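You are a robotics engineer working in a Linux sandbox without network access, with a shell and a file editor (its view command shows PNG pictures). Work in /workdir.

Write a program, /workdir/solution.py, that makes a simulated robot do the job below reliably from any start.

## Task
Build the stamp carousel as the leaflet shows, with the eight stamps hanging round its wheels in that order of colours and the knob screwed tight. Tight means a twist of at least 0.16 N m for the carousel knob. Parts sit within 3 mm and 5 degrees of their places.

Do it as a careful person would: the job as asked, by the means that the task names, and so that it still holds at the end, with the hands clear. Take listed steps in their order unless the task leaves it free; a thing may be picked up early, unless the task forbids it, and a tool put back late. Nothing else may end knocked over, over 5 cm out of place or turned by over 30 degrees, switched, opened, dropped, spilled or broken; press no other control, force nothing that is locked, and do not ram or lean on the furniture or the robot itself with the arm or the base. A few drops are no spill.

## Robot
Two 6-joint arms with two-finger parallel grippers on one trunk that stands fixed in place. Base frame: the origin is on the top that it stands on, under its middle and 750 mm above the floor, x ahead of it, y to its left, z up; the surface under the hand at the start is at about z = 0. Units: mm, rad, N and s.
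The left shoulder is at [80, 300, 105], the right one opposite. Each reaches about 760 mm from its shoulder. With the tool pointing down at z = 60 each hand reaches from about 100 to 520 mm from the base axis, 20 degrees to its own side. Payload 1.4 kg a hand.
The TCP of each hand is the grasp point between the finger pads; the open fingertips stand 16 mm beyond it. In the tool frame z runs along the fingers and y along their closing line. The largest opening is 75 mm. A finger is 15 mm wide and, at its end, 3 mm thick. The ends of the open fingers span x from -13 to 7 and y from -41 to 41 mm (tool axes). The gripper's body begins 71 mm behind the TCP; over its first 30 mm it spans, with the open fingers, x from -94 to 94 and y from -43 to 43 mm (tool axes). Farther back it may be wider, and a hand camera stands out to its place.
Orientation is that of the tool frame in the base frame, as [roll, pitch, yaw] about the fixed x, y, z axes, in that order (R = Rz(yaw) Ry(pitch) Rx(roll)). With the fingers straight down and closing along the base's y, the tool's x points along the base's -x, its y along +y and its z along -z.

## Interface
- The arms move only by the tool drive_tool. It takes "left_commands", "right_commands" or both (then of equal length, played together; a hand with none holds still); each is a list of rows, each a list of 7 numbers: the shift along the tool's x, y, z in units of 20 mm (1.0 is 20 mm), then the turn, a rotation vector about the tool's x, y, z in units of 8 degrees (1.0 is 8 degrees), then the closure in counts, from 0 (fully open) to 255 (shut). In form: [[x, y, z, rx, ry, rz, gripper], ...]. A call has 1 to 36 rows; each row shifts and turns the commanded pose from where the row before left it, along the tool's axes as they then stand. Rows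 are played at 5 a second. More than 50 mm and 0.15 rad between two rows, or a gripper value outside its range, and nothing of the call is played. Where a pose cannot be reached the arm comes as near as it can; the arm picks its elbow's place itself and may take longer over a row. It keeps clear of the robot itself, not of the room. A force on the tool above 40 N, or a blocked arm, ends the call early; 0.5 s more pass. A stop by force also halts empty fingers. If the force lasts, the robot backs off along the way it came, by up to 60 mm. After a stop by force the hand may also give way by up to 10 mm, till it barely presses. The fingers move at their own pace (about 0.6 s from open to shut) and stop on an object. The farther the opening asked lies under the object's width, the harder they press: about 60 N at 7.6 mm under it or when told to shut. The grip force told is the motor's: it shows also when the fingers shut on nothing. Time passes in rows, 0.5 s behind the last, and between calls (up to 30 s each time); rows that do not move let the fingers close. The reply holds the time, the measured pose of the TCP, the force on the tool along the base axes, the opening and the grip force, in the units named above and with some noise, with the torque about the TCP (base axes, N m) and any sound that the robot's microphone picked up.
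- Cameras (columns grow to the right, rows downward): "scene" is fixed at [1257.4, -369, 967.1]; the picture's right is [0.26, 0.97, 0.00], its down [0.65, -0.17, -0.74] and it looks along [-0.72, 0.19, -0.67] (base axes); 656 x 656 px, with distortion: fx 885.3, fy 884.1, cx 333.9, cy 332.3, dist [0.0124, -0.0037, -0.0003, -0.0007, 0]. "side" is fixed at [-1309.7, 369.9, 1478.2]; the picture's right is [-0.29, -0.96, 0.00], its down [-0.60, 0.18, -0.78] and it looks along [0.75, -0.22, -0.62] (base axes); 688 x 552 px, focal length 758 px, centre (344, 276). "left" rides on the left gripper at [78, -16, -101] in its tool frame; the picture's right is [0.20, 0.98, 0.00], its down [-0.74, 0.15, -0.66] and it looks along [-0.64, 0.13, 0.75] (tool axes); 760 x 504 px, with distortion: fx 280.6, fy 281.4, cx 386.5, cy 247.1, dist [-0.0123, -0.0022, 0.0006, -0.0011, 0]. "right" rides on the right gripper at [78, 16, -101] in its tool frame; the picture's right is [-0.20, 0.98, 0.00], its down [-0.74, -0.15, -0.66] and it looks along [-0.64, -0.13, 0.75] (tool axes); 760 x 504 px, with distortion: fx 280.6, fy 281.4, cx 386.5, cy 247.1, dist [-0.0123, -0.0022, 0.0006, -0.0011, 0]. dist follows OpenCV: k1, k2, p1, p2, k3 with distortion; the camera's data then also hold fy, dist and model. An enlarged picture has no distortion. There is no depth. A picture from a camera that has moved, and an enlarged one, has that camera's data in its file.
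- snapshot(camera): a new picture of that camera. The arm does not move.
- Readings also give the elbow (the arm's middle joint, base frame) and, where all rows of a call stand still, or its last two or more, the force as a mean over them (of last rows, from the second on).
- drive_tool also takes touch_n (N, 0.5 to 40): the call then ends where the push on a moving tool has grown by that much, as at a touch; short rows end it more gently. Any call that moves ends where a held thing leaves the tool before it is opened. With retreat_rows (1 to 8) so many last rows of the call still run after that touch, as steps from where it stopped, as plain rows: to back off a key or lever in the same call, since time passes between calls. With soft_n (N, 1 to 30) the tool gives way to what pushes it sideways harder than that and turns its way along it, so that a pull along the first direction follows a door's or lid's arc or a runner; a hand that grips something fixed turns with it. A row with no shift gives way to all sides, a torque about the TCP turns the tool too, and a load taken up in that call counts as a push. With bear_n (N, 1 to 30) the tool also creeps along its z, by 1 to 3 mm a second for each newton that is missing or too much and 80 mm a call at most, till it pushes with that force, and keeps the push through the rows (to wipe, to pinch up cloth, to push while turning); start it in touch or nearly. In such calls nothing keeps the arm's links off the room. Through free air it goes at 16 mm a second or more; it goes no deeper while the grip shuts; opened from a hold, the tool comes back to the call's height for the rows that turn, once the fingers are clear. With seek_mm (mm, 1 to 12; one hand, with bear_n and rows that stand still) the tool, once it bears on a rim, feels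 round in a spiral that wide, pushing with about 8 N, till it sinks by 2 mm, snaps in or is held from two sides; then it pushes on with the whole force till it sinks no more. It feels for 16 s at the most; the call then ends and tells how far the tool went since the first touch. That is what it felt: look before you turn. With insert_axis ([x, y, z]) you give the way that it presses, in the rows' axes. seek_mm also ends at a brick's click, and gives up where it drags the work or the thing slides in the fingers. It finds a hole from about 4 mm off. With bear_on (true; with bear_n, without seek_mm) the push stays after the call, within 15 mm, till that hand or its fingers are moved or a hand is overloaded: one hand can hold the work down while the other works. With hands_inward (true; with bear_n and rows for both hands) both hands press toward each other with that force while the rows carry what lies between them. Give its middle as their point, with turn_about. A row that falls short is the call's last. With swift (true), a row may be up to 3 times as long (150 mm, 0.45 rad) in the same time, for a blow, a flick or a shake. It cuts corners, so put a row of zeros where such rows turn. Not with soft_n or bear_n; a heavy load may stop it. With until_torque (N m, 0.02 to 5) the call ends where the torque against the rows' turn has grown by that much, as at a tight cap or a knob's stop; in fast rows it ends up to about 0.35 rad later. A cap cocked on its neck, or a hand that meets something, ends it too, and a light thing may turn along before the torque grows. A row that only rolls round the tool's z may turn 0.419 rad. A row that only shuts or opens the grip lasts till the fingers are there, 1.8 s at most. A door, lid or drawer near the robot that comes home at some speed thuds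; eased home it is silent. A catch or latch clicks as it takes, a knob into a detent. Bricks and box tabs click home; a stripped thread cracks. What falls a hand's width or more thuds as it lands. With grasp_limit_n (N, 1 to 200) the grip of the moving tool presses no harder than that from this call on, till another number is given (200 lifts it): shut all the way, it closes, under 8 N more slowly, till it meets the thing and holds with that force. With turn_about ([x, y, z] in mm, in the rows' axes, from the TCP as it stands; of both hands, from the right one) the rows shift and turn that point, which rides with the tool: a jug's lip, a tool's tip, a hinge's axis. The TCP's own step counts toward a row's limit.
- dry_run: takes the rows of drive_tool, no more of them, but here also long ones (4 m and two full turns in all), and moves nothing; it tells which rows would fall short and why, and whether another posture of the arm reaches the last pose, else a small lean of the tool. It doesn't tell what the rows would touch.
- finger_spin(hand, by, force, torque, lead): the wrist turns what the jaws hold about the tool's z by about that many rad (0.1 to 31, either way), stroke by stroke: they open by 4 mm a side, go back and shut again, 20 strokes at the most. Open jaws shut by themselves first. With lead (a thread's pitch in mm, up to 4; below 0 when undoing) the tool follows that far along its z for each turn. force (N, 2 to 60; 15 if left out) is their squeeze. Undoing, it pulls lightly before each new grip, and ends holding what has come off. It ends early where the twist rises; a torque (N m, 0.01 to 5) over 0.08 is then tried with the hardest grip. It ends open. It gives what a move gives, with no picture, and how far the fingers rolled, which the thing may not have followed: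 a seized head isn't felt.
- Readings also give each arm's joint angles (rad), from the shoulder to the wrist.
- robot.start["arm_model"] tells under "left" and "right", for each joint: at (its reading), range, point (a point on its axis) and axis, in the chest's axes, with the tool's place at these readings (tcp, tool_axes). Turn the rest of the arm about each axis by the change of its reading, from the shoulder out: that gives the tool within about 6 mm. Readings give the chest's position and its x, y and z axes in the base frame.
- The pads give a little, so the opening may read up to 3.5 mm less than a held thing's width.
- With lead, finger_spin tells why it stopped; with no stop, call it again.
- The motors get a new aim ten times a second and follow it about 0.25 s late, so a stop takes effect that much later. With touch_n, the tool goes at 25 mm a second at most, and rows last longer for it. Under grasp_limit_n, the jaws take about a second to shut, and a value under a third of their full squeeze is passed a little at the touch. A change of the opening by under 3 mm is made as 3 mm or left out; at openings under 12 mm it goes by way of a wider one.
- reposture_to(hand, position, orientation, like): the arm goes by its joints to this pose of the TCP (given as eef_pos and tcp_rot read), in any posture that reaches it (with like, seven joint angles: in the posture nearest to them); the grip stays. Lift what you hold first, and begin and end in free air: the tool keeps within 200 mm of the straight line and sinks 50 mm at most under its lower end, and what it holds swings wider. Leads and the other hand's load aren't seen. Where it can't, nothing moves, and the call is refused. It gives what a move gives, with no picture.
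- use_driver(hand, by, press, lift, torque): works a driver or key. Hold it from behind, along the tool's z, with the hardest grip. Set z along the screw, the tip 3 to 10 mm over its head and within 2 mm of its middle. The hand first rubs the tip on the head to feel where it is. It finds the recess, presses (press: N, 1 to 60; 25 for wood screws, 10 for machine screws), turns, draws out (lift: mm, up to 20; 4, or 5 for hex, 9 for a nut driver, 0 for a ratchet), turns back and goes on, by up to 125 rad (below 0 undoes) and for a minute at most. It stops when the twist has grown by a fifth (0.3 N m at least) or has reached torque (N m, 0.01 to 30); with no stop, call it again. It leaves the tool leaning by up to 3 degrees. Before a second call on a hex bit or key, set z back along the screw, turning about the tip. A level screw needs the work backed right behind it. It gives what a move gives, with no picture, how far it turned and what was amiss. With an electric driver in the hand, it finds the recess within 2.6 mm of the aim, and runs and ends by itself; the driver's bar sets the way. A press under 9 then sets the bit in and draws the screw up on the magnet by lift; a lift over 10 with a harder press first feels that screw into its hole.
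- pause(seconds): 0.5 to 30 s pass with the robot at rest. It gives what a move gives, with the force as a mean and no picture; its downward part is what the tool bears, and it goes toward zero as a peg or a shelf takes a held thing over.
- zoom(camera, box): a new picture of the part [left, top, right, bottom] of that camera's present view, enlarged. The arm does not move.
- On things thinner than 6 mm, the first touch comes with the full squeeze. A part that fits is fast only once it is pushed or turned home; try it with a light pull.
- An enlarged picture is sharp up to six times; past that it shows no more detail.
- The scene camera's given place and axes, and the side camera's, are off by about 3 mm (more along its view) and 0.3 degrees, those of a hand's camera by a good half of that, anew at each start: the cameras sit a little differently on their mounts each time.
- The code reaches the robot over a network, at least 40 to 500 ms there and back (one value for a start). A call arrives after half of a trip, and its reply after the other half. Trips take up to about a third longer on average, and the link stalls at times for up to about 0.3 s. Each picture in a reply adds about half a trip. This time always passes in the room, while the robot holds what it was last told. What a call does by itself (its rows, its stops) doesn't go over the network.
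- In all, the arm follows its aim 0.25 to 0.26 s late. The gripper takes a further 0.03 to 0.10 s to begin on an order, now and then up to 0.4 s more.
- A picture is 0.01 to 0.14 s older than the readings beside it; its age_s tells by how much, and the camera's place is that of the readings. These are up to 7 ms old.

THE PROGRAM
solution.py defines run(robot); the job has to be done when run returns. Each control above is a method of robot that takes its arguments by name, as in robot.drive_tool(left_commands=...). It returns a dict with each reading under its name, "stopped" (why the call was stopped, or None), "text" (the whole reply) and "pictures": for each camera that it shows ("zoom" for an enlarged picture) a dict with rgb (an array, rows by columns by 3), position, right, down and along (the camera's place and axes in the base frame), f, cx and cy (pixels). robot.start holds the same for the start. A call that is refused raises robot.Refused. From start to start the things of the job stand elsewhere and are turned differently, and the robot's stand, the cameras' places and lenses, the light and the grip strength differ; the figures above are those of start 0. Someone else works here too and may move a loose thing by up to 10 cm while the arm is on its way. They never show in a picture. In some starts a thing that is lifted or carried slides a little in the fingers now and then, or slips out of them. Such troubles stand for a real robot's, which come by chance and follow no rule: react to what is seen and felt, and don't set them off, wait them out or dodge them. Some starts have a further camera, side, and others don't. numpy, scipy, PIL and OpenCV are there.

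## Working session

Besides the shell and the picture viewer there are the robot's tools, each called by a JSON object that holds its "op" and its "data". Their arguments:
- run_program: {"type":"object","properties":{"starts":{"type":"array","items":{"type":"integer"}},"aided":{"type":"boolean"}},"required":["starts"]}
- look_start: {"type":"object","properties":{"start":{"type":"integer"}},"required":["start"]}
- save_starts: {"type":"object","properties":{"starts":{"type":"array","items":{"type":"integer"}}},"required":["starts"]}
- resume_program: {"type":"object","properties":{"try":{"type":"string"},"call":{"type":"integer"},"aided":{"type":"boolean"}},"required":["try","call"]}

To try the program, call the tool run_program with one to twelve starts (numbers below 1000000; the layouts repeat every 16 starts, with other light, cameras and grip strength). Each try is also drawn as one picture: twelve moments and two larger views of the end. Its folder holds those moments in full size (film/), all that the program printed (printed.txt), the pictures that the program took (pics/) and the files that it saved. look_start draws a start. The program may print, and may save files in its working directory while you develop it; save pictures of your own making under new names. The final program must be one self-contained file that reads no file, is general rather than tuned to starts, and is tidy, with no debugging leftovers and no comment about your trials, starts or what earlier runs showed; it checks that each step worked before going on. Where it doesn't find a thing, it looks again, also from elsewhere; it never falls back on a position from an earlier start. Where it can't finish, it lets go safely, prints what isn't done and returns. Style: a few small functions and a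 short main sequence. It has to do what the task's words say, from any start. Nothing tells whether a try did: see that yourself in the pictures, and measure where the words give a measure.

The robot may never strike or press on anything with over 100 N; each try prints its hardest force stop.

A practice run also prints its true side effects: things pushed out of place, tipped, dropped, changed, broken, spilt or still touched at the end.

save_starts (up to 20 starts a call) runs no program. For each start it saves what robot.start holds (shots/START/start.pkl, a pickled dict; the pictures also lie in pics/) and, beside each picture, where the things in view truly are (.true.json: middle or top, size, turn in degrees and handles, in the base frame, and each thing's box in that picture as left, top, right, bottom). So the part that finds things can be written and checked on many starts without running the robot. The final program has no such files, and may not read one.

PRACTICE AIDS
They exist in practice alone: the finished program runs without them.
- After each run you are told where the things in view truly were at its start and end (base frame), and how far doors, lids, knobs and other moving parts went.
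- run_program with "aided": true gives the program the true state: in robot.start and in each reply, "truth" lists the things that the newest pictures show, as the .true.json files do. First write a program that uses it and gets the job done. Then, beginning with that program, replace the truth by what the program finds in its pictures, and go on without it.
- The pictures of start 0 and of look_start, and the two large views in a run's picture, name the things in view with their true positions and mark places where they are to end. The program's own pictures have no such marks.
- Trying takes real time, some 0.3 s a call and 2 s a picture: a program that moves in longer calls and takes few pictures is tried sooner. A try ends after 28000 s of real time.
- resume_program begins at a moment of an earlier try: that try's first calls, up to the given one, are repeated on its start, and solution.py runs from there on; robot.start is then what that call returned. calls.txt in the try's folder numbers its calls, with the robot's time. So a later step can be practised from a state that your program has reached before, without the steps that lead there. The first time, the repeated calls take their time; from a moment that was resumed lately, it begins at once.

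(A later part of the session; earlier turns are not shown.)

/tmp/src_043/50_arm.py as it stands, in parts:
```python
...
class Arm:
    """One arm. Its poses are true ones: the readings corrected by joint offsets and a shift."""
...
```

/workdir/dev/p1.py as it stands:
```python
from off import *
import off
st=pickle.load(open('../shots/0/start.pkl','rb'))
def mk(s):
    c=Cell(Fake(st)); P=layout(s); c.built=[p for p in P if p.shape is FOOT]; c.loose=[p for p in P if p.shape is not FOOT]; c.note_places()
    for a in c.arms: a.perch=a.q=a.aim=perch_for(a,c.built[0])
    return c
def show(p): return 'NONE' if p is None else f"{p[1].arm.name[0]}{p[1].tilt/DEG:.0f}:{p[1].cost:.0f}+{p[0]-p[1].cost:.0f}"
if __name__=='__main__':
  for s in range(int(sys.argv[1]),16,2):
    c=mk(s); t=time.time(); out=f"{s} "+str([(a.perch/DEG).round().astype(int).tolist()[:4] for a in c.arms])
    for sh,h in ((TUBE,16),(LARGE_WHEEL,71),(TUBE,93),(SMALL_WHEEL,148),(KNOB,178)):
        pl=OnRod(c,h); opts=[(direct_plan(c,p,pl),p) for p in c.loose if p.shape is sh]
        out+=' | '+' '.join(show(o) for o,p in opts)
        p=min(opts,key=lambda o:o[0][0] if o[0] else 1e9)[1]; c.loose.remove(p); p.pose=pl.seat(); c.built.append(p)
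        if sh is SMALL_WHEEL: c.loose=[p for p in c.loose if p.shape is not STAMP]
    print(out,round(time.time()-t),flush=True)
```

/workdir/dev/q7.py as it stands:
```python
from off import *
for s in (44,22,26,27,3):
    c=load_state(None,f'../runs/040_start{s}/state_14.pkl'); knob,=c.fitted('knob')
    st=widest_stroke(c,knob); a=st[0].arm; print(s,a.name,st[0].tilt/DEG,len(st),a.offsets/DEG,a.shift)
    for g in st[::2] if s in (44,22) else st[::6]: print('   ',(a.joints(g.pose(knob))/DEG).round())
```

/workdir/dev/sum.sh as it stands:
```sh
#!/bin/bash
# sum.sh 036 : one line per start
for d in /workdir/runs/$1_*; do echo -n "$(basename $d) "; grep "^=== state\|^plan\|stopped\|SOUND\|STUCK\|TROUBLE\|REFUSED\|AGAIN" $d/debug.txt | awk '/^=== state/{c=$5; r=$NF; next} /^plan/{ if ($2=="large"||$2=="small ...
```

{"op": "run_program", "data": {"starts": [42,33,37,40,45], "aided": true}}

```text
start 42: the program ran to its end; ended at 1040 s after 605 calls; force stops 0; side effects: none; picture: runs/043_start42/film.png
truly, at the start (base frame, mm): carousel foot middle [378.0, 160.0, 91.0], turned -111.0 degrees; spacer tube middle [257.0, 502.0, 28.0], turned -107.0 degrees; large stamp wheel middle [424.0, 347.0, 19.0], turned 10.0 degrees; urgent stamp middle [291.0, -46.0, 43.0], turned -85.0 degrees; shipped stamp middle [135.0, 317.0, 14.0], turned 80.0 degrees; checked stamp middle [232.0, -115.0, 43.0], turned -85.0 degrees; draft stamp middle [264.0, 319.0, 43.0], turned -71.0 degrees; void stamp middle [307.0, 400.0, 43.0], turned 159.0 degrees; spacer tube middle [272.0, -177.0, 36.0], turned -85.0 degrees; small stamp wheel middle [441.0, -22.0, 19.0], turned -8.0 degrees; filed stamp middle [249.0, 386.0, 43.0], turned 7.0 degrees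; received stamp middle [384.0, -132.0, 43.0], turned -17.0 degrees; export stamp middle [436.0, -197.0, 43.0], turned -71.0 degrees; carousel knob middle [466.0, -122.0, 20.0], turned -32.0 degrees; ballpoint pen middle [321.0, -270.0, 4.0], turned -172.0 degrees; left stamp board middle [365.0, 375.0, 12.0], turned -90.0 degrees
truly, at the end (base frame, mm): carousel foot middle [378.0, 160.0, 91.0], turned -111.0 degrees; spacer tube middle [378.0, 159.0, 46.0], turned -158.0 degrees; large stamp wheel middle [379.0, 160.0, 84.0], turned -34.0 degrees; urgent stamp middle [377.0, 212.0, 65.0], turned -32.0 degrees; shipped stamp middle [135.0, 317.0, 14.0], turned 80.0 degrees; checked stamp middle [349.0, 116.0, 65.0], turned -80.0 degrees; draft stamp middle [410.0, 118.0, 65.0], turned -131.0 degrees; void stamp middle [428.0, 177.0, 65.0], turned 166.0 degrees; spacer tube middle [272.0, -177.0, 36.0], turned -85.0 degrees; small stamp wheel middle [441.0, -22.0, 19.0], turned -8.0 degrees; filed stamp middle [249.0, 386.0, 43.0], turned 7.0 degrees; received stamp middle [384.0, -132.0, 43.0], turned -17.0 degrees; export stamp middle [436.0, -197.0, 43.0], turned -71.0 degrees; carousel knob middle [466.0, -122.0, 20.0], turned -32.0 degrees; left stamp board middle [365.0, 375.0, 12.0], turned -90.0 degrees; right stamp board middle [341.0, -107.0, 12.0], turned -85.0 degrees
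truly, parts that move: file cover turns from 0 (shut) to 178 (open) degrees: -0 at the start, -0 to -0 on the way, -0 at the end
Trouble: blue: not to be reached
Trouble: blue: not to be reached
Trouble: blue: not to be reached
Trouble: blue: not to be reached
Not done (blue: not to be reached). Not fitted: tube, small wheel, blue, orange, purple, white, knob. The knob may not be tight.

start 33: the program ran to its end; ended at 1662 s after 1237 calls; force stops 0; side effects: none; picture: runs/043_start33/film.png
truly, at the start (base frame, mm): carousel foot middle [324.0, -73.0, 91.0], turned -48.0 degrees; spacer tube middle [106.0, 92.0, 36.0], turned -45.0 degrees; large stamp wheel middle [253.0, 147.0, 19.0], turned -45.0 degrees; urgent stamp middle [440.0, -272.0, 43.0], turned -34.0 degrees; shipped stamp middle [62.0, 126.0, 35.0], turned -119.0 degrees; checked stamp middle [458.0, -362.0, 43.0], turned -34.0 degrees; draft stamp middle [107.0, 1.0, 43.0], turned -103.0 degrees; void stamp middle [103.0, -105.0, 14.0], turned 134.0 degrees; spacer tube middle [626.0, -272.0, 36.0], turned -65.0 degrees; small stamp wheel middle [536.0, -199.0, 19.0], turned -34.0 degrees; filed stamp middle [191.0, 59.0, 43.0], turned -89.0 degrees; received stamp middle [404.0, -326.0, 43.0], turned -34.0 degrees; export stamp middle [494.0, -308.0, 43.0], turned -34.0 degrees; carousel knob middle [665.0, -227.0, 20.0], turned 142.0 degrees; tape roll middle [403.0, 382.0, 24.0], turned -135.0 degrees; right stamp board middle [519.0, -270.0, 12.0], turned -34.0 degrees
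truly, at the end (base frame, mm): carousel foot middle [324.0, -74.0, 91.0], turned -49.0 degrees; spacer tube middle [324.0, -73.0, 46.0], turned -135.0 degrees; large stamp wheel middle [325.0, -74.0, 84.0], turned -94.0 degrees; urgent stamp middle [273.0, -70.0, 65.0], turned 24.0 degrees; shipped stamp middle [305.0, -123.0, 65.0], turned 170.0 degrees; checked stamp middle [364.0, -107.0, 65.0], turned 77.0 degrees; draft stamp middle [369.0, -45.0, 65.0], turned -91.0 degrees; void stamp middle [311.0, -23.0, 65.0], turned -6.0 degrees; spacer tube middle [324.0, -74.0, 123.0], turned -13.0 degrees; small stamp wheel middle [324.0, -73.0, 161.0], turned -1.0 degrees; filed stamp middle [292.0, -54.0, 142.0], turned -88.0 degrees; received stamp middle [323.0, -112.0, 142.0], turned 25.0 degrees; export stamp middle [358.0, -55.0, 142.0], turned 5.0 degrees; carousel knob middle [324.0, -74.0, 185.0], turned -165.0 degrees; left stamp board middle [205.0, 99.0, 12.0], turned -45.0 degrees; tape roll middle [403.0, 382.0, 24.0], turned -135.0 degrees
Trouble: a part is not where it was
The carousel is built and its knob is tight.

start 37: the program ran to its end; ended at 2467 s after 1362 calls; force stops 0; side effects: none; picture: runs/043_start37/film.png
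truly, at the start (base frame, mm): carousel foot middle [376.0, -35.0, 91.0], turned -135.0 degrees; spacer tube middle [201.0, 75.0, 36.0], turned -89.0 degrees; large stamp wheel middle [238.0, 172.0, 19.0], turned -36.0 degrees; urgent stamp middle [432.0, -222.0, 43.0], turned -45.0 degrees; shipped stamp middle [187.0, -11.0, 43.0], turned -36.0 degrees; checked stamp middle [641.0, -203.0, 43.0], turned 127.0 degrees; draft stamp middle [225.0, 24.0, 43.0], turned 12.0 degrees; void stamp middle [151.0, 80.0, 43.0], turned 59.0 degrees; spacer tube middle [504.0, -334.0, 36.0], turned -45.0 degrees; small stamp wheel middle [540.0, -169.0, 19.0], turned -45.0 degrees; filed stamp middle [97.0, -83.0, 14.0], turned -31.0 degrees; received stamp middle [387.0, -268.0, 43.0], turned -45.0 degrees; export stamp middle [712.0, -249.0, 35.0], turned -50.0 degrees; carousel knob middle [572.0, -275.0, 20.0], turned -45.0 degrees; tape roll middle [403.0, 382.0, 24.0], turned -135.0 degrees; right stamp board middle [510.0, -235.0, 12.0], turned -45.0 degrees
truly, at the end (base frame, mm): carousel foot middle [375.0, -35.0, 91.0], turned -135.0 degrees; spacer tube middle [375.0, -35.0, 123.0], turned -105.0 degrees; large stamp wheel middle [375.0, -35.0, 84.0], turned -76.0 degrees; urgent stamp middle [323.0, -47.0, 65.0], turned -20.0 degrees; shipped stamp middle [371.0, -87.0, 65.0], turned -68.0 degrees; checked stamp middle [424.0, -55.0, 65.0], turned -146.0 degrees; draft stamp middle [409.0, 6.0, 65.0], turned 16.0 degrees; void stamp middle [348.0, 10.0, 65.0], turned 43.0 degrees; spacer tube middle [375.0, -34.0, 46.0], turned -28.0 degrees; small stamp wheel middle [375.0, -34.0, 161.0], turned -21.0 degrees; filed stamp middle [362.0, -71.0, 142.0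], turned -77.0 degrees; received stamp middle [414.0, -28.0, 142.0], turned -47.0 degrees; export stamp middle [350.0, -5.0, 142.0], turned -62.0 degrees; carousel knob middle [375.0, -35.0, 185.0], turned 2.0 degrees; left stamp board middle [198.0, 117.0, 12.0], turned -36.0 degrees; tape roll middle [403.0, 382.0, 24.0], turned -135.0 degrees
Trouble: the left arm was stopped: it fell short
The carousel is built and its knob is tight.

start 40: the program ran to its end; ended at 2294 s after 1176 calls; force stops 0; side effects: none; picture: runs/043_start40/film.png
truly, at the start (base frame, mm): carousel foot middle [365.0, -43.0, 91.0], turned -67.0 degrees; spacer tube middle [125.0, 53.0, 36.0], turned 66.0 degrees; large stamp wheel middle [251.0, 179.0, 19.0], turned -59.0 degrees; urgent stamp middle [449.0, -210.0, 43.0], turned -39.0 degrees; shipped stamp middle [144.0, 2.0, 43.0], turned -86.0 degrees; checked stamp middle [459.0, -302.0, 43.0], turned -39.0 degrees; draft stamp middle [173.0, 67.0, 43.0], turned -45.0 degrees; void stamp middle [36.0, 169.0, 14.0], turned -137.0 degrees; spacer tube middle [615.0, -220.0, 36.0], turned 168.0 degrees; small stamp wheel middle [581.0, -114.0, 19.0], turned -123.0 degrees; filed stamp middle [205.0, -16.0, 43.0], turned 75.0 degrees; received stamp middle [409.0, -261.0, 43.0], turned -39.0 degrees; export stamp middle [500.0, -251.0, 43.0], turned -39.0 degrees; carousel knob middle [696.0, -257.0, 12.0], turned 54.0 degrees; tape roll middle [403.0, 382.0, 24.0], turned -135.0 degrees; right stamp board middle [528.0, -216.0, 12.0], turned -39.0 degrees
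truly, at the end (base frame, mm): carousel foot middle [365.0, -43.0, 91.0], turned -67.0 degrees; spacer tube middle [365.0, -43.0, 123.0], turned 6.0 degrees; large stamp wheel middle [366.0, -43.0, 84.0], turned -54.0 degrees; urgent stamp middle [417.0, -44.0, 65.0], turned 21.0 degrees; shipped stamp middle [381.0, 6.0, 65.0], turned -64.0 degrees; checked stamp middle [323.0, -13.0, 65.0], turned -5.0 degrees; draft stamp middle [323.0, -74.0, 65.0], turned -67.0 degrees; void stamp middle [381.0, -93.0, 65.0], turned -72.0 degrees; spacer tube middle [365.0, -43.0, 46.0], turned -145.0 degrees; small stamp wheel middle [365.0, -43.0, 161.0], turned -102.0 degrees; filed stamp middle [377.0, -79.0, 142.0], turned 88.0 degrees; received stamp middle [390.0, -15.0, 142.0], turned -10.0 degrees; export stamp middle [327.0, -35.0, 142.0], turned -46.0 degrees; carousel knob middle [696.0, -257.0, 12.0], turned 54.0 degrees; left stamp board middle [205.0, 99.0, 12.0], turned -45.0 degrees; tape roll middle [403.0, 382.0, 24.0], turned -135.0 degrees
Trouble: a part is not where it was
Trouble: knob: not to be reached
Trouble: knob: not to be reached
Trouble: knob: not to be reached
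Not done (knob: not to be reached). Not fitted: knob. The knob may not be tight.

start 45: the program ran to its end; ended at 1598 s after 1197 calls; force stops 0; side effects: none; picture: runs/043_start45/film.png
truly, at the start (base frame, mm): carousel foot middle [307.0, -75.0, 91.0], turned 132.0 degrees; spacer tube middle [103.0, 64.0, 36.0], turned -147.0 degrees; large stamp wheel middle [262.0, 156.0, 19.0], turned -42.0 degrees; urgent stamp middle [460.0, -219.0, 43.0], turned -45.0 degrees; shipped stamp middle [203.0, 63.0, 43.0], turned 88.0 degrees; checked stamp middle [460.0, -311.0, 43.0], turned -45.0 degrees; draft stamp middle [142.0, 96.0, 43.0], turned 136.0 degrees; void stamp middle [109.0, 8.0, 43.0], turned -126.0 degrees; spacer tube middle [643.0, -242.0, 36.0], turned -120.0 degrees; small stamp wheel middle [590.0, -133.0, 19.0], turned -108.0 degrees; filed stamp middle [130.0, -115.0, 14.0], turned -32.0 degrees; received stamp middle [414.0, -265.0, 43.0], turned -45.0 degrees; export stamp middle [506.0, -265.0, 43.0], turned -45.0 degrees; carousel knob middle [686.0, -271.0, 12.0], turned -109.0 degrees; tape roll middle [403.0, 382.0, 24.0], turned -135.0 degrees; right stamp board middle [537.0, -233.0, 12.0], turned -45.0 degrees
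truly, at the end (base frame, mm): carousel foot middle [308.0, -75.0, 91.0], turned 132.0 degrees; spacer tube middle [308.0, -75.0, 46.0], turned -138.0 degrees; large stamp wheel middle [308.0, -75.0, 84.0], turned -93.0 degrees; urgent stamp middle [351.0, -47.0, 65.0], turned -30.0 degrees; shipped stamp middle [294.0, -25.0, 65.0], turned 92.0 degrees; checked stamp middle [256.0, -73.0, 65.0], turned 25.0 degrees; draft stamp middle [289.0, -124.0, 65.0], turned 80.0 degrees; void stamp middle [348.0, -108.0, 65.0], turned -139.0 degrees; spacer tube middle [308.0, -75.0, 123.0], turned -71.0 degrees; small stamp wheel middle [309.0, -75.0, 161.0], turned -75.0 degrees; filed stamp middle [335.0, -102.0, 142.0], turned -138.0 degrees; received stamp middle [318.0, -38.0, 142.0], turned -4.0 degrees; export stamp middle [271.0, -85.0, 142.0], turned -10.0 degrees; carousel knob middle [308.0, -75.0, 185.0], turned -81.0 degrees; left stamp board middle [216.0, 105.0, 12.0], turned -42.0 degrees; tape roll middle [403.0, 382.0, 24.0], turned -135.0 degrees
The carousel is built and its knob is tight.
```

```bash
cd /workdir; dev/sum.sh 043 | cut -c1-800; pgrep -fa p3.py; wc -l /tmp/p3.txt; grep -c NONE /tmp/p3.txt; grep NONE /tmp/p3.txt; grep -c "True" /tmp/p3.txt
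```

```text
043_start33 tube(r) large(r) yellow(l) blue(r) red(r) green(r) black*(r) tube(r) small(r) [TROUBLE a part is not where it was 513] small(r) purple(r) white(r) orange(l) knob(r) calls 826 real 1656
043_start37 tube(r) large(l) black(l) blue(r) yellow(l) red(r) green(r) tube(r) small(r) white(r) purple(r) orange*(l) knob(r) [stopped left [-0.14  1.13  0.    2.62 -0.91  1.96] ['time: 1610.5', "left hand out of reach, approached as far] [stopped left [  0.08   6.71 -14.46   7.73  -0.24  -0.21] ['time: 1619.4', "left joints allow a turn about the ] [TROUBLE the left arm was stopped: it fell short 952] calls 952 real 2219
043_start40 tube(r) large(l) yellow(r) blue(l) green(r) red(r) black*(l) tube(r) small(r) orange(l) white(r) purple(r) knob*(l) [TROUBLE a part is not where it was 790] [TROUBLE knob: not to be reached 916] [TROUBLE knob: not to be reached 1042] knob(r) [REFUSED] [TROUBLE knob: not to be reached 1172] calls 1172 real 2796
043_start42 tube(l) large(l) red(l) green(r) yellow(l) black(l) blue*(l) [REFUSED] blue*(l) [REFUSED] blue*(l) [REFUSED] blue*(l) [REFUSED] blue*(l) [REFUSED] blue*(l) [REFUSED] blue*(l) [REFUSED] [TROUBLE blue: not to be reached 397] blue*(l) [REFUSED] blue*(l) [REFUSED] blue*(l) [REFUSED] blue*(l) [REFUSED] blue*(l) [REFUSED] blue*(l) [REFUSED] blue*(l) [REFUSED] blue*(l) [REFUSED] blue*(l) [REFUSED] [TROUBLE blue: not to be reached 467] blue*(l) [REFUSED] blue*(l) [REFUSED] blue*(l) [REFUSED] blue*(l) [REFUSED] blue*(l) [REFUSED] blue*(l) [REFUSED] [TROUBLE blue: not to be reached 531] blue*(l) [REFUSED] blue*(l) [REFUSED] blue*(l) [REFUSED] blue*(l) [REFUSED] blue*(l) [REFUSED] blue*(l) [REFUSED] blue*(l) [REFUSED] blue*(l) [REFUSED] blue*(l) [REFUSED] [TROUBLE blue: not to be reached 
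043_start45 tube(r) large(r) blue(l) yellow(r) black(r) green(r) red(r) tube(r) small(r) purple(r) white(r) orange*(l) knob(r) calls 782 real 1572
120 /tmp/p3.txt
1
12 blue [265. 192.] fromfoot 197 NONE None pickers [] users ['left', 'right']
2
```

```bash
cd /workdir
grep -h "^found blue\|^found knob\|^calibrated" runs/043_start42/debug.txt | tail -12 | cut -c1-250 | grep -v knob; echo; grep -h "^found knob\|^calibrated" runs/043_start40/debug.txt | tail -6 | cut -c1-300; ls runs/043_start40/*.pkl runs/043_start42/*.pkl | tr '\n' ' '
```

```text
calibrated [381.28 156.45] [1.35 1.24 1.26 1.   0.67] [ 0.09  0.14 -0.51 -0.17 -1.31  4.82] [-0.    0.3  -0.2   0.06  0.   -0.  ]
calibrated [382.54 158.24] [1.36 1.2  1.16 1.08 0.63 0.6 ] [ 0.18  0.13 -0.49 -0.21 -1.34  4.78] [ 0.04  0.15 -0.23  1.77  1.26 -1.32]
calibrated [381.67 158.39] [1.37 1.2  1.17 1.07 0.63 1.22 0.85] [ 0.17  0.13 -0.5  -0.19 -1.32  4.79] [ 0.    0.22 -0.07  1.43  1.15 -1.94]
calibrated [378.57 159.23] [1.41 1.2  1.49 1.01 0.55 1.39 1.2  0.71 1.04 0.84 0.74] [ 0.14  0.12 -0.45 -0.19 -1.24  5.08] [-0.11  0.62  0.09  0.89  0.74 -1.67]
found blue [130.44 316.58  17.38] [-0.99  0.06 -0.09] 0.84
found blue [132.55 316.37  16.47] [-0.99  0.06 -0.1 ] 0.82
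found blue [131.51 315.81  16.38] [-0.99  0.05 -0.12] 0.83
found blue [131.88 315.15  15.74] [-0.99  0.06 -0.1 ] 0.78

calibrated [363.29 -44.06] [1.24 0.6  1.67 0.75 0.89 2.81 3.15 1.56 0.99 2.27 2.48 2.1  5.56] [-0.27 -0.13 -0.44  1.82 -0.53  2.18] [-0.03  0.24 -0.56 -2.41 -0.46  2.04]
calibrated [366.08 -42.95] [1.24 0.54 0.99 0.58 1.23 2.82 3.13 1.55 0.99 2.3  2.46 1.04] [-0.16 -0.13 -0.43  1.81 -0.55  2.16] [-0.    0.48 -0.4  -2.72 -0.57  2.41]
found knob [244.94 187.43  15.97] [-0. -0. -1.] 0.65
found knob [ 684.94 -258.03   18.04] [-0.97 -0.26 -0.01] 0.67
found knob [ 686.07 -255.99   15.46] [-0.97 -0.25 -0.  ] 0.65
found knob [ 683.56 -257.1    14.47] [-0. -0.  1.] 0.63
runs/043_start40/state_01.pkl runs/043_start40/state_02.pkl runs/043_start40/state_03.pkl runs/043_start40/state_04.pkl runs/043_start40/state_05.pkl runs/043_start40/state_06.pkl runs/043_start40/state_07.pkl runs/043_start40/state_08.pkl runs/043_start40/state_09.pkl runs/043_start40/state_10.pkl runs/043_start40/state_11.pkl runs/043_start40/state_12.pkl runs/043_start40/state_13.pkl runs/043_start40/state_trouble0.pkl runs/043_start40/state_trouble1.pkl runs/043_start40/state_trouble2.pkl runs/043_start40/state_trouble3.pkl runs/043_start42/state_01.pkl runs/043_start42/state_02.pkl runs/043_start42/state_03.pkl runs/043_start42/state_04.pkl runs/043_start42/state_05.pkl runs/043_start42/state_06.pkl runs/043_start42/state_07.pkl runs/043_start42/state_trouble0.pkl runs/043_start42/state_trouble1.pkl runs/043_start42/state_trouble2.pkl runs/043_start42/state_trouble3.pkl 
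```

```bash
cd /workdir; f=runs/043_start37/debug.txt; n=$(grep -n "^stroke" $f | head -1 | cut -d: -f1); tail -n +$n $f | grep -v "^candidates\|   truth\|CHECK\|^found\|^measure\|^route\|  twist" | head -36 | cut -c1-460; sed -n 930,953p runs/043_start37/calls.txt | tr '\n' ';'; cd dev; sed -i 's/for s in (44,22,26,27,3)/for s in (37,33,45)/; s/040_start/043_start/; s/s in (44,22) else/s==37 else/' q7.py; python3 q7.py
```

```text
stroke left 40.0 13
  crept 5 5 [0.27 0.24 0.15]
  crept 1 6 [ 0.64 -0.79  0.59]
knob height 0 178.39 25 0
  crept 1 2 [ 0.14 -0.59  0.21]
  crept 1 1 [-0.37 -0.19  0.12]
  crept 1 6 [-1.43 -0.72  3.64]
knob height 3 177.37 25 0
  crept 1 2 [-0.33  0.39  0.19]
  crept 1 1 [ 0.35 -0.41 -0.84]
  crept 1 1 [-0.33 -0.5  -0.02]
knob height 6 176.26 25 0
stopped left [-0.14  1.13  0.    2.62 -0.91  1.96] ['time: 1610.5', "left hand out of reach, approached as far as the arm can: row 1 (row 1: the arm can't take that pose from this posture; short by 0.0 mm and 0.052 rad)", "left joints allow a turn about the tool's z of: [0.873, -3.142]"]
stopped left [  0.08   6.71 -14.46   7.73  -0.24  -0.21] ['time: 1619.4', "left joints allow a turn about the tool's z of: [0.698, -0.873]"]
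TROUBLE the left arm was stopped: it fell short 952
=== state trouble0 call 952 time 1626.8 1338.3 real 2219
carousel [-4  4  0] 0.75
stroke left 40.0 13
  crept 4 4 [-0.31  0.51  0.13]
  crept 1 6 [0.79 0.22 3.55]
knob height 0 176.62 25 0
  crept 1 6 [-0.2   0.15  4.25]
  crept 1 1 [-0.32 -0.32 -0.85]
  crept 1 2 [-0.72  0.18 -0.34]
knob height 3 173.91 25 0
  crept 1 1 [-0.08  0.68 -0.46]
  crept 1 1 [0.63 0.07 0.39]
  crept 1 1 [ 0.33 -0.63 -0.02]
knob height 6 174.12 25 0
  crept 1 1 [ 0.09  0.65 -0.59]
  crept 1 2 [ 0.02  0.13 -0.54]
  crept 1 1 [0.9  0.24 0.34]
knob height 9 173.09 25 0
  crept 1 6 [ 0.52 -0.27 -0.54]
  crept 1 1 [ 0.8  -0.05 -0.22]
  crept 1 1 [0.3  0.15 0.09]
930 1586.4 s zoom;931 1587.1 s zoom;932 1591.6 s drive_tool;933 1593.0 s drive_tool;934 1594.5 s drive_tool;935 1595.9 s drive_tool;936 1597.2 s drive_tool;937 1598.6 s drive_tool;938 1600.0 s drive_tool;939 1601.4 s drive_tool;940 1602.8 s drive_tool;941 1604.2 s drive_tool;942 1605.7 s drive_tool;943 1607.0 s drive_tool;944 1608.7 s drive_tool;945 1610.5 s drive_tool;946 1612.3 s drive_tool;947 1614.9 s drive_tool;948 1617.4 s drive_tool;949 1619.4 s drive_tool;950 1621.0 s drive_tool;951 1624.2 s drive_tool;952 1626.8 s drive_tool;953 1628.4 s drive_tool;37 left 40.0 13 [ 0.05  0.62 -0.37  1.79 -0.12  2.42] [4.82 0.11 2.59]
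    [-57.  36.  43.  83. -37. -67.]
    [-55.  22.  65.  61. -28. -43.]
    [-51.  16.  75.  50. -15. -22.]
    [-47.  14.  79.  46.  -0.  -3.]
    [-43.  16.  76.  49.  15.  16.]
    [-40.  22.  66.  60.  28.  37.]
    [-38.  35.  44.  82.  37.  61.]
33 right 29.999999999999996 13 [ 0.05  0.23 -0.37  0.03  1.1  -3.13] [-4.69  0.59  2.01]
    [ 32.  12.  75.  81. -29. -62.]
    [40. -0. 90. 60. -1.  3.]
    [47. 11. 76. 80. 26. 67.]
45 right 25.0 13 [ 0.01 -0.16 -0.62  1.12  1.3  -0.53] [-0.55  1.84 -2.47]
    [ 37.  10.  76.  83. -24. -63.]
    [42.  2. 86. 67. -1.  0.]
    [47. 10. 76. 83. 21. 63.]
```

```bash
cd /workdir && wc -l src/*.py && cat src/60_plan.py
```

```text
   97 src/10_geometry.py
   96 src/20_body.py
  170 src/30_shapes.py
  235 src/40_vision.py
  152 src/45_find.py
  189 src/50_arm.py
   29 src/55_calibrate.py
  299 src/60_plan.py
  239 src/70_see.py
  194 src/80_act.py
  109 src/85_knob.py
  116 src/90_main.py
   78 src/99_debug.py
 2003 total
# ---------------------------------------------------------------- planning

BOARD = 8           # height of the boards that the parts stand on
STAND_OFF = 80      # how far behind a grasp the hand begins its approach


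class Cell:
    """What stands where: the arms, the parts on the carousel (its foot first) and the loose ones."""

    def __init__(self, robot):
        self.arms = [Arm(robot, name) for name in SIDES]
        self.arms[0].other, self.arms[1].other = self.arms[::-1]
        self.built, self.loose = [], []
        self.taken = []         # the parts as they stood when they were picked up
        self.refused = []       # the tool poses of grasps that did not suit
        self.visited = [[60, 340], [60, -340], [-30, 0]]
        self.survey_turns = cycle((0, 0.2, -0.2, 0.1, -0.1))
        self.slots = {}         # for each stamp's colour, where it is to hang

    def fitted(self, name):
        return [part for part in self.built if part.name == name]

    def holder(self):
        return next((arm for arm in self.arms if arm.held), None)

    def note_places(self):
        """Widens the work area to all parts; outside it stand the leaflet and other unknown things."""
        self.visited += [part.middle()[:2] + min(part.shape.radius, 40) * level(a)[:2]
                         for part in self.built + self.loose for a in np.arange(8) * np.pi / 4]


class Space:
    """The free space of one arm, with the other arm in a given posture."""

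    def __init__(self, cell, arm, without=(), other_at=None):
        self.arm = arm
        self.parts = [p for p in cell.built + cell.loose if p not in without]
        self.blocks = np.vstack([STANDS, *(p.cylinders() for p in self.parts)])
        self.other = arm.other.balls(*(other_at or (arm.other.q, arm.other.gap)))
        self.sides = ConvexHull(cell.visited).equations

    def room(self, q, gap, held=None, floor=BOARD):
        """The least distance from the arm and what it holds to anything else."""
        balls = self.arm.balls(q, gap)
        if held is not None:
            balls = np.vstack([balls, held.moved(self.arm.pose(q)).balls()])
        low = balls[:, 2] - balls[:, 3]
        outside = (balls[:, :2] @ self.sides[:, :2].T + self.sides[:, 2]).max(1) + balls[:, 3]
        from_shoulder = norm(balls[:, :2] - shoulder_axis(self.arm.side)[:2], axis=1) + balls[:, 3]
        known = np.maximum(35 + 0.4 * low - outside, np.minimum(low - 130, 260 + 0.4 * low - from_shoulder)).min()
        known = max(known, 12 * np.exp(min(known - 12, 0) / 45))
        fingers = 2 * len(FINGER)
        rooms = [known, gaps_to(balls, self.blocks).min(), 3 * (low[:fingers].min() - floor) + 3, low[fingers:].min() - 16,
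                 gap_between(balls, self.other)]
        self.why = np.argmin(rooms)  # DEBUG
        return min(rooms)

    def cost(self, stops, floor=BOARD):
        """How awkward it is to pass through the stops (pose, gap, held); infinite where it can't be done."""
        postures = []
        for pose, _, _ in stops:
            postures.append(self.arm.joints(pose, 0.02))
            if postures[-1] is None:
                return np.inf
        postures = np.array(postures)
        room = np.inf
        for q, (_, gap, held) in zip(postures, stops):
            room = min(room, self.room(q, gap, held, floor))
            if room < 2:
                return np.inf
        slack = min((postures - LOW).min(), (HIGH - postures).min(), (postures[:, 2].min() - 0.2) / 4)
        self.least = room, slack  # DEBUG
        return 100 / min(room, 30) + 0.4 / min(slack, 0.3) + (postures[:, 4:] ** 2).sum(1).max()

    def route(self, goal, gap, held=None):
        """Postures that lead to the goal with the most room, backing off and drawing the arm in as far as it helps."""
        arm, start = self.arm, self.arm.aim

        @cache
        def leg(a, b):
            path = np.linspace(a, b, int(abs(np.subtract(b, a)).max() / 0.05) + 2)
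            near_end = np.minimum(abs(path - start).max(1), abs(path - goal).max(1))
            return min(self.room(q, gap, held) + max(0, 20 - 80 * d) for q, d in zip(path, near_end)), len(path)

        def rating(stops):
            rooms, lengths = zip(*(leg(tuple(a), tuple(b)) for a, b in zip(stops, stops[1:])))
            return min(*rooms, 35) - 0.04 * sum(lengths), min(rooms)

        def way_out(q):
            vias = [arm.joints(backed(shifted(arm.pose(q), up * Z), back), 0.02) for up, back in product((0, 50, 110), (0, 50, 100))]
            vias += [q - [*turns, 0, 0, 0] for turns in product((-0.15, 0, 0.15), (0, 0.17), (0, 0.25))]
            vias = [q] + [via for via in vias if via is not None and arm.allows(via, 0)]
            return max(([q, via, np.r_[q[0], AWAY[1:]]] for via in vias), key=rating)[1:]

        stops = [start, goal]
        if rating(stops)[1] < 35:
            vias = way_out(start) + way_out(goal)[::-1]
            stops = max(([start, *compress(vias, used), goal] for used in product((0, 1), repeat=4)), key=rating)
        debug("route", self.arm.name, len(stops) - 1, rating(stops)[1])  # DEBUG
        if rating(stops)[1] < 5:
            raise Trouble("no free way for the arm")
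        return stops[1:]


@dataclass
class Grasp:
    """How a hand takes a part: at which of its holds, tilted from its axis and turned about it."""
    arm: Arm
    hold: Hold
    tilt: float
    turn: float = 0
    cost: float = 0

    def pose(self, part):
        at_axis = spun(part.pose, self.turn) @ tool(self.hold.height * Z, 0, self.tilt)
        return spun(at_axis, self.hold.by_rim * np.pi / 2) @ frame(p=np.negative(self.hold.on_pads))

    def held(self, part):
        return part.moved(inv(self.pose(part)))

    def width(self):
        return self.hold.width

    def opening(self):
        return self.hold.width + self.hold.spare

    def stops(self, part):
        return [(backed(self.pose(part), way), self.opening(), None) for way in (0, 25, 50, STAND_OFF)]

    def fits(self, part):
        """Whether the shut fingers keep off the part's wider pieces."""
        wider = [c for c in self.held(part).cylinders() if c[6] > self.width() / 2 + 1]
        return self.hold.by_rim or not wider or gaps_to(hand_balls(self.arm.side, self.width()), np.array(wider)).min() > 0.5

    def lifts(self, pose, part):
        """The way on with the part: at first straight up if it stands, as it may stand on a peg."""
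        if self.hold.by_rim:
            return [shifted(pose, 3 * Z - way * part.pose[:3, 2]) for way in (5, 20, 40)]
        ways = ((15, 0), (35, 0), (75, 40)) if part.upright() else ((8, 5), (10, 35), (10, 70))
        return [backed(shifted(pose, up * Z), back) for up, back in ways]


def pick_cost(space, grasp, part):
    """How awkward it is to take the part from the table so; a hidden part or a hold by the rim costs more."""
    pose = grasp.pose(part)
    if pose[2, 2] > -0.4:
        return np.inf
    _, low, high = grasp.lifts(pose, part)
    held = None if grasp.hold.by_rim else grasp.held(part)
    lifts = [(low, grasp.width(), held if part.upright() else None), (high, grasp.width(), held)]
    cost = space.cost(grasp.stops(part) + lifts, part.floor())
    if np.isfinite(cost):
        eye = (backed(pose, 35) @ grasp.arm.mount)[:3, 3]
        cost += 8 * np.any([other.hides(part.spine(), eye) for other in space.parts], axis=0).mean()
    return cost + 40 * grasp.hold.by_rim


def table_grasps(cell, part, hold, tilts):
    """The grasps with a level closing line by which an arm can lift the part, cheapest first."""
    turns = np.arange(0, 360, 10) * DEG
    if hold.by_rim:
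        tilts = (-np.pi / 2, np.pi / 2)
    elif part.lying():
        turns = bearing(part.pose[2]) + np.array([0, 12, -12, 180, 192, 168]) * DEG
    found = []
    for arm in cell.arms:
        space = Space(cell, arm, [part], (arm.other.away, OPEN))
        for tilt in tilts:
            for turn in turns if Grasp(arm, hold, tilt).fits(part) else ():
                grasp = Grasp(arm, hold, tilt, turn)
                if not any(alike(grasp.pose(part), pose) for pose in cell.refused):
                    found.append(replace(grasp, cost=pick_cost(space, grasp, part)))
    return sorted((g for g in found if np.isfinite(g.cost)), key=lambda g: g.cost)


def cheapest(options):
    """The (cost, ...) with the least cost, or None if none can be done."""
    return min((o for o in options if np.isfinite(o[0])), key=lambda o: o[0], default=None)


class OnRod:
    """The place of a part that goes over the rod and comes to rest at a height; the hand must be free to twirl it so far."""
    tilts = np.arange(15, 61, 5) * DEG

    def __init__(self, cell, height, twirl=0.0):
        self.cell, self.height, self.twirl = cell, height, twirl

    def at(self, height):
        return backed(self.cell.built[0].pose, -height)

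    def seat(self):
        return self.at(self.height)

    def plan(self, grasp, held):
        """(cost, turn about the rod) for a part held so."""
        space = Space(self.cell, grasp.arm, self.cell.built[:1], (grasp.arm.other.perch, OPEN))

        def cost(turn):
            high = spun(self.at(ROD_TOP + 25), turn) @ inv(held.pose)
            lows = [spun(self.at(max(ROD_TOP - 10, self.height)), turn + more) @ inv(held.pose) for more in {-self.twirl, self.twirl}]
            stops = [(backed(low, way), grasp.opening(), None) for low in lows for way in (0, 50)]
            return space.cost([(high, grasp.width(), held), *stops]) + 4 * grasp.tilt

        return cheapest((cost(turn), turn) for turn in np.arange(0, 360, 10) * DEG)


class InSlot:
    """The place of a stamp in one of a wheel's slots."""
    tilts = np.arange(0, 51, 10) * DEG

    def __init__(self, cell, wheel, slot):
        self.cell, self.wheel, self.slot = cell, wheel, slot

    def at(self, out, up):
        mouth = spun(self.wheel.pose, 2 * np.pi * self.slot / self.wheel.shape.slots)
        return mouth @ frame(p=(self.wheel.shape.radius - 18 + out, 0, DISC - 46.4 + up))

    def seat(self):
        return self.at(0, 0)

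    def plan(self, grasp, held):
        """(cost, turn about the stamp's axis) for a stamp held so."""
        space = Space(self.cell, grasp.arm, (), (grasp.arm.other.perch, OPEN))

        def cost(turn):
            poses = [spun(self.at(*way), turn) @ inv(held.pose) for way in ((0, 8), (15, 8), (30, 8), (50, 15))]
            return space.cost([(poses[0], grasp.width() + 10, None), *((pose, grasp.width(), None) for pose in poses[1:3]),
                               (poses[3], grasp.width(), held), *((backed(poses[0], way), grasp.width() + 10, None) for way in (30, 60))])

        return cheapest((cost(turn), turn) for turn in np.arange(0, 360, 10) * DEG)


def direct_plan(cell, part, place):
    """(cost, grasp) by which one arm takes the part from the table to its place."""
    if not part.upright():
        return None
    best = {}
    for grasp in table_grasps(cell, part, part.shape.holds[0], place.tilts):
        best.setdefault((grasp.arm.name, grasp.tilt), grasp)
    plans = [(grasp, place.plan(grasp, grasp.held(part))) for grasp in best.values()]
    return cheapest((grasp.cost + plan[0], grasp) for grasp, plan in plans if plan)


def meetings(cell, giving, part):
    """Poses of the part in which the giving arm can hold it out, with their costs."""
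    space = Space(cell, giving.arm, [part], (giving.arm.other.perch, OPEN))
    found = []
    for x, y, z, slope, aside in product((200, 280), (-50, 50), (170, 250), (15, 55, 90), (-35, 0, 35)):
        R = rot((aside - 90 * giving.arm.side) * DEG * Z) @ rot(slope * DEG * Y)
        for turn in np.arange(0, 360, 30) * DEG:
            shown = Part(part.shape, spun(frame(R, (x, y, z)), turn))
            pose = giving.pose(shown)
            cost = space.cost([(pose, giving.opening(), giving.held(part)), (backed(pose, 60), giving.opening(), None)])
            found.append((cost + z / 100, shown))
    return sorted((o for o in found if np.isfinite(o[0])), key=lambda o: o[0])


def handover_plan(cell, giving, part, place):
    """(cost, where the part is shown, grasp) by which the other arm takes it over and brings it to its place."""
    taker, options = giving.arm.other, []
    grasps = [Grasp(taker, part.shape.holds[0], tilt) for tilt in place.tilts]
    uses = sorted((plan[0], g.tilt) for g in grasps if (plan := place.plan(g, g.held(part))))[:3]
    for cost, shown in meetings(cell, giving, part)[:40] if uses else ():
        space = Space(cell, taker, [part], (giving.arm.joints(giving.pose(shown)), giving.width() + 4))
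        for (use, tilt), turn in product(uses, np.arange(0, 360, 30) * DEG):
            taking = Grasp(taker, part.shape.holds[0], tilt, turn)
            options.append((cost + use + space.cost(taking.stops(shown)), shown, taking))
    return cheapest(options)


def indirect_plan(cell, part, place):
    """(cost, grasp) by which one arm takes a part to hand it over."""
    grasps = [grasp for hold in part.shape.holds[1:] for grasp in table_grasps(cell, part, hold, np.arange(-180, 180, 5) * DEG)]
    tried = {}
    for giving in sorted(grasps, key=lambda g: g.cost):
        if tried.setdefault((giving.arm.name, giving.hold, giving.tilt > 0), giving) is giving:
            if plan := handover_plan(cell, giving, part, place):
                return giving.cost + plan[0], giving


def plan_for(cell, part, place):
    """(cost, grasp) for taking the part to its place, or None."""
    return direct_plan(cell, part, place) or indirect_plan(cell, part, place)


def vantage(arm, point, heading, back):
    """A posture that aims the tool down at the point from about that far back, or None."""
    for more, height, nearer in product(range(0, 30, 3), (260, 300), (0, 30, 60)):
        tilt = np.arctan2(back - nearer, height) + more * DEG
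        q = arm.joints(tool(point - (back - nearer) * level(heading) + height * Z, heading, tilt), 0.05)
        if q is not None:
            return q


def perch_for(arm, foot):
    """A drawn-in posture from which the arm's camera watches the carousel."""
    way = foot.at(0) - shoulder_axis(arm.side)
    postures = [np.array([bearing(way), -42 * DEG, 102 * DEG, pitch, 0, 0]) for pitch in np.arange(50, 86, 2) * DEG]
    return max(postures, key=lambda q: unit(foot.at(0) - arm.pose(q)[:3, 3]) @ arm.pose(q)[:3, 2])
```

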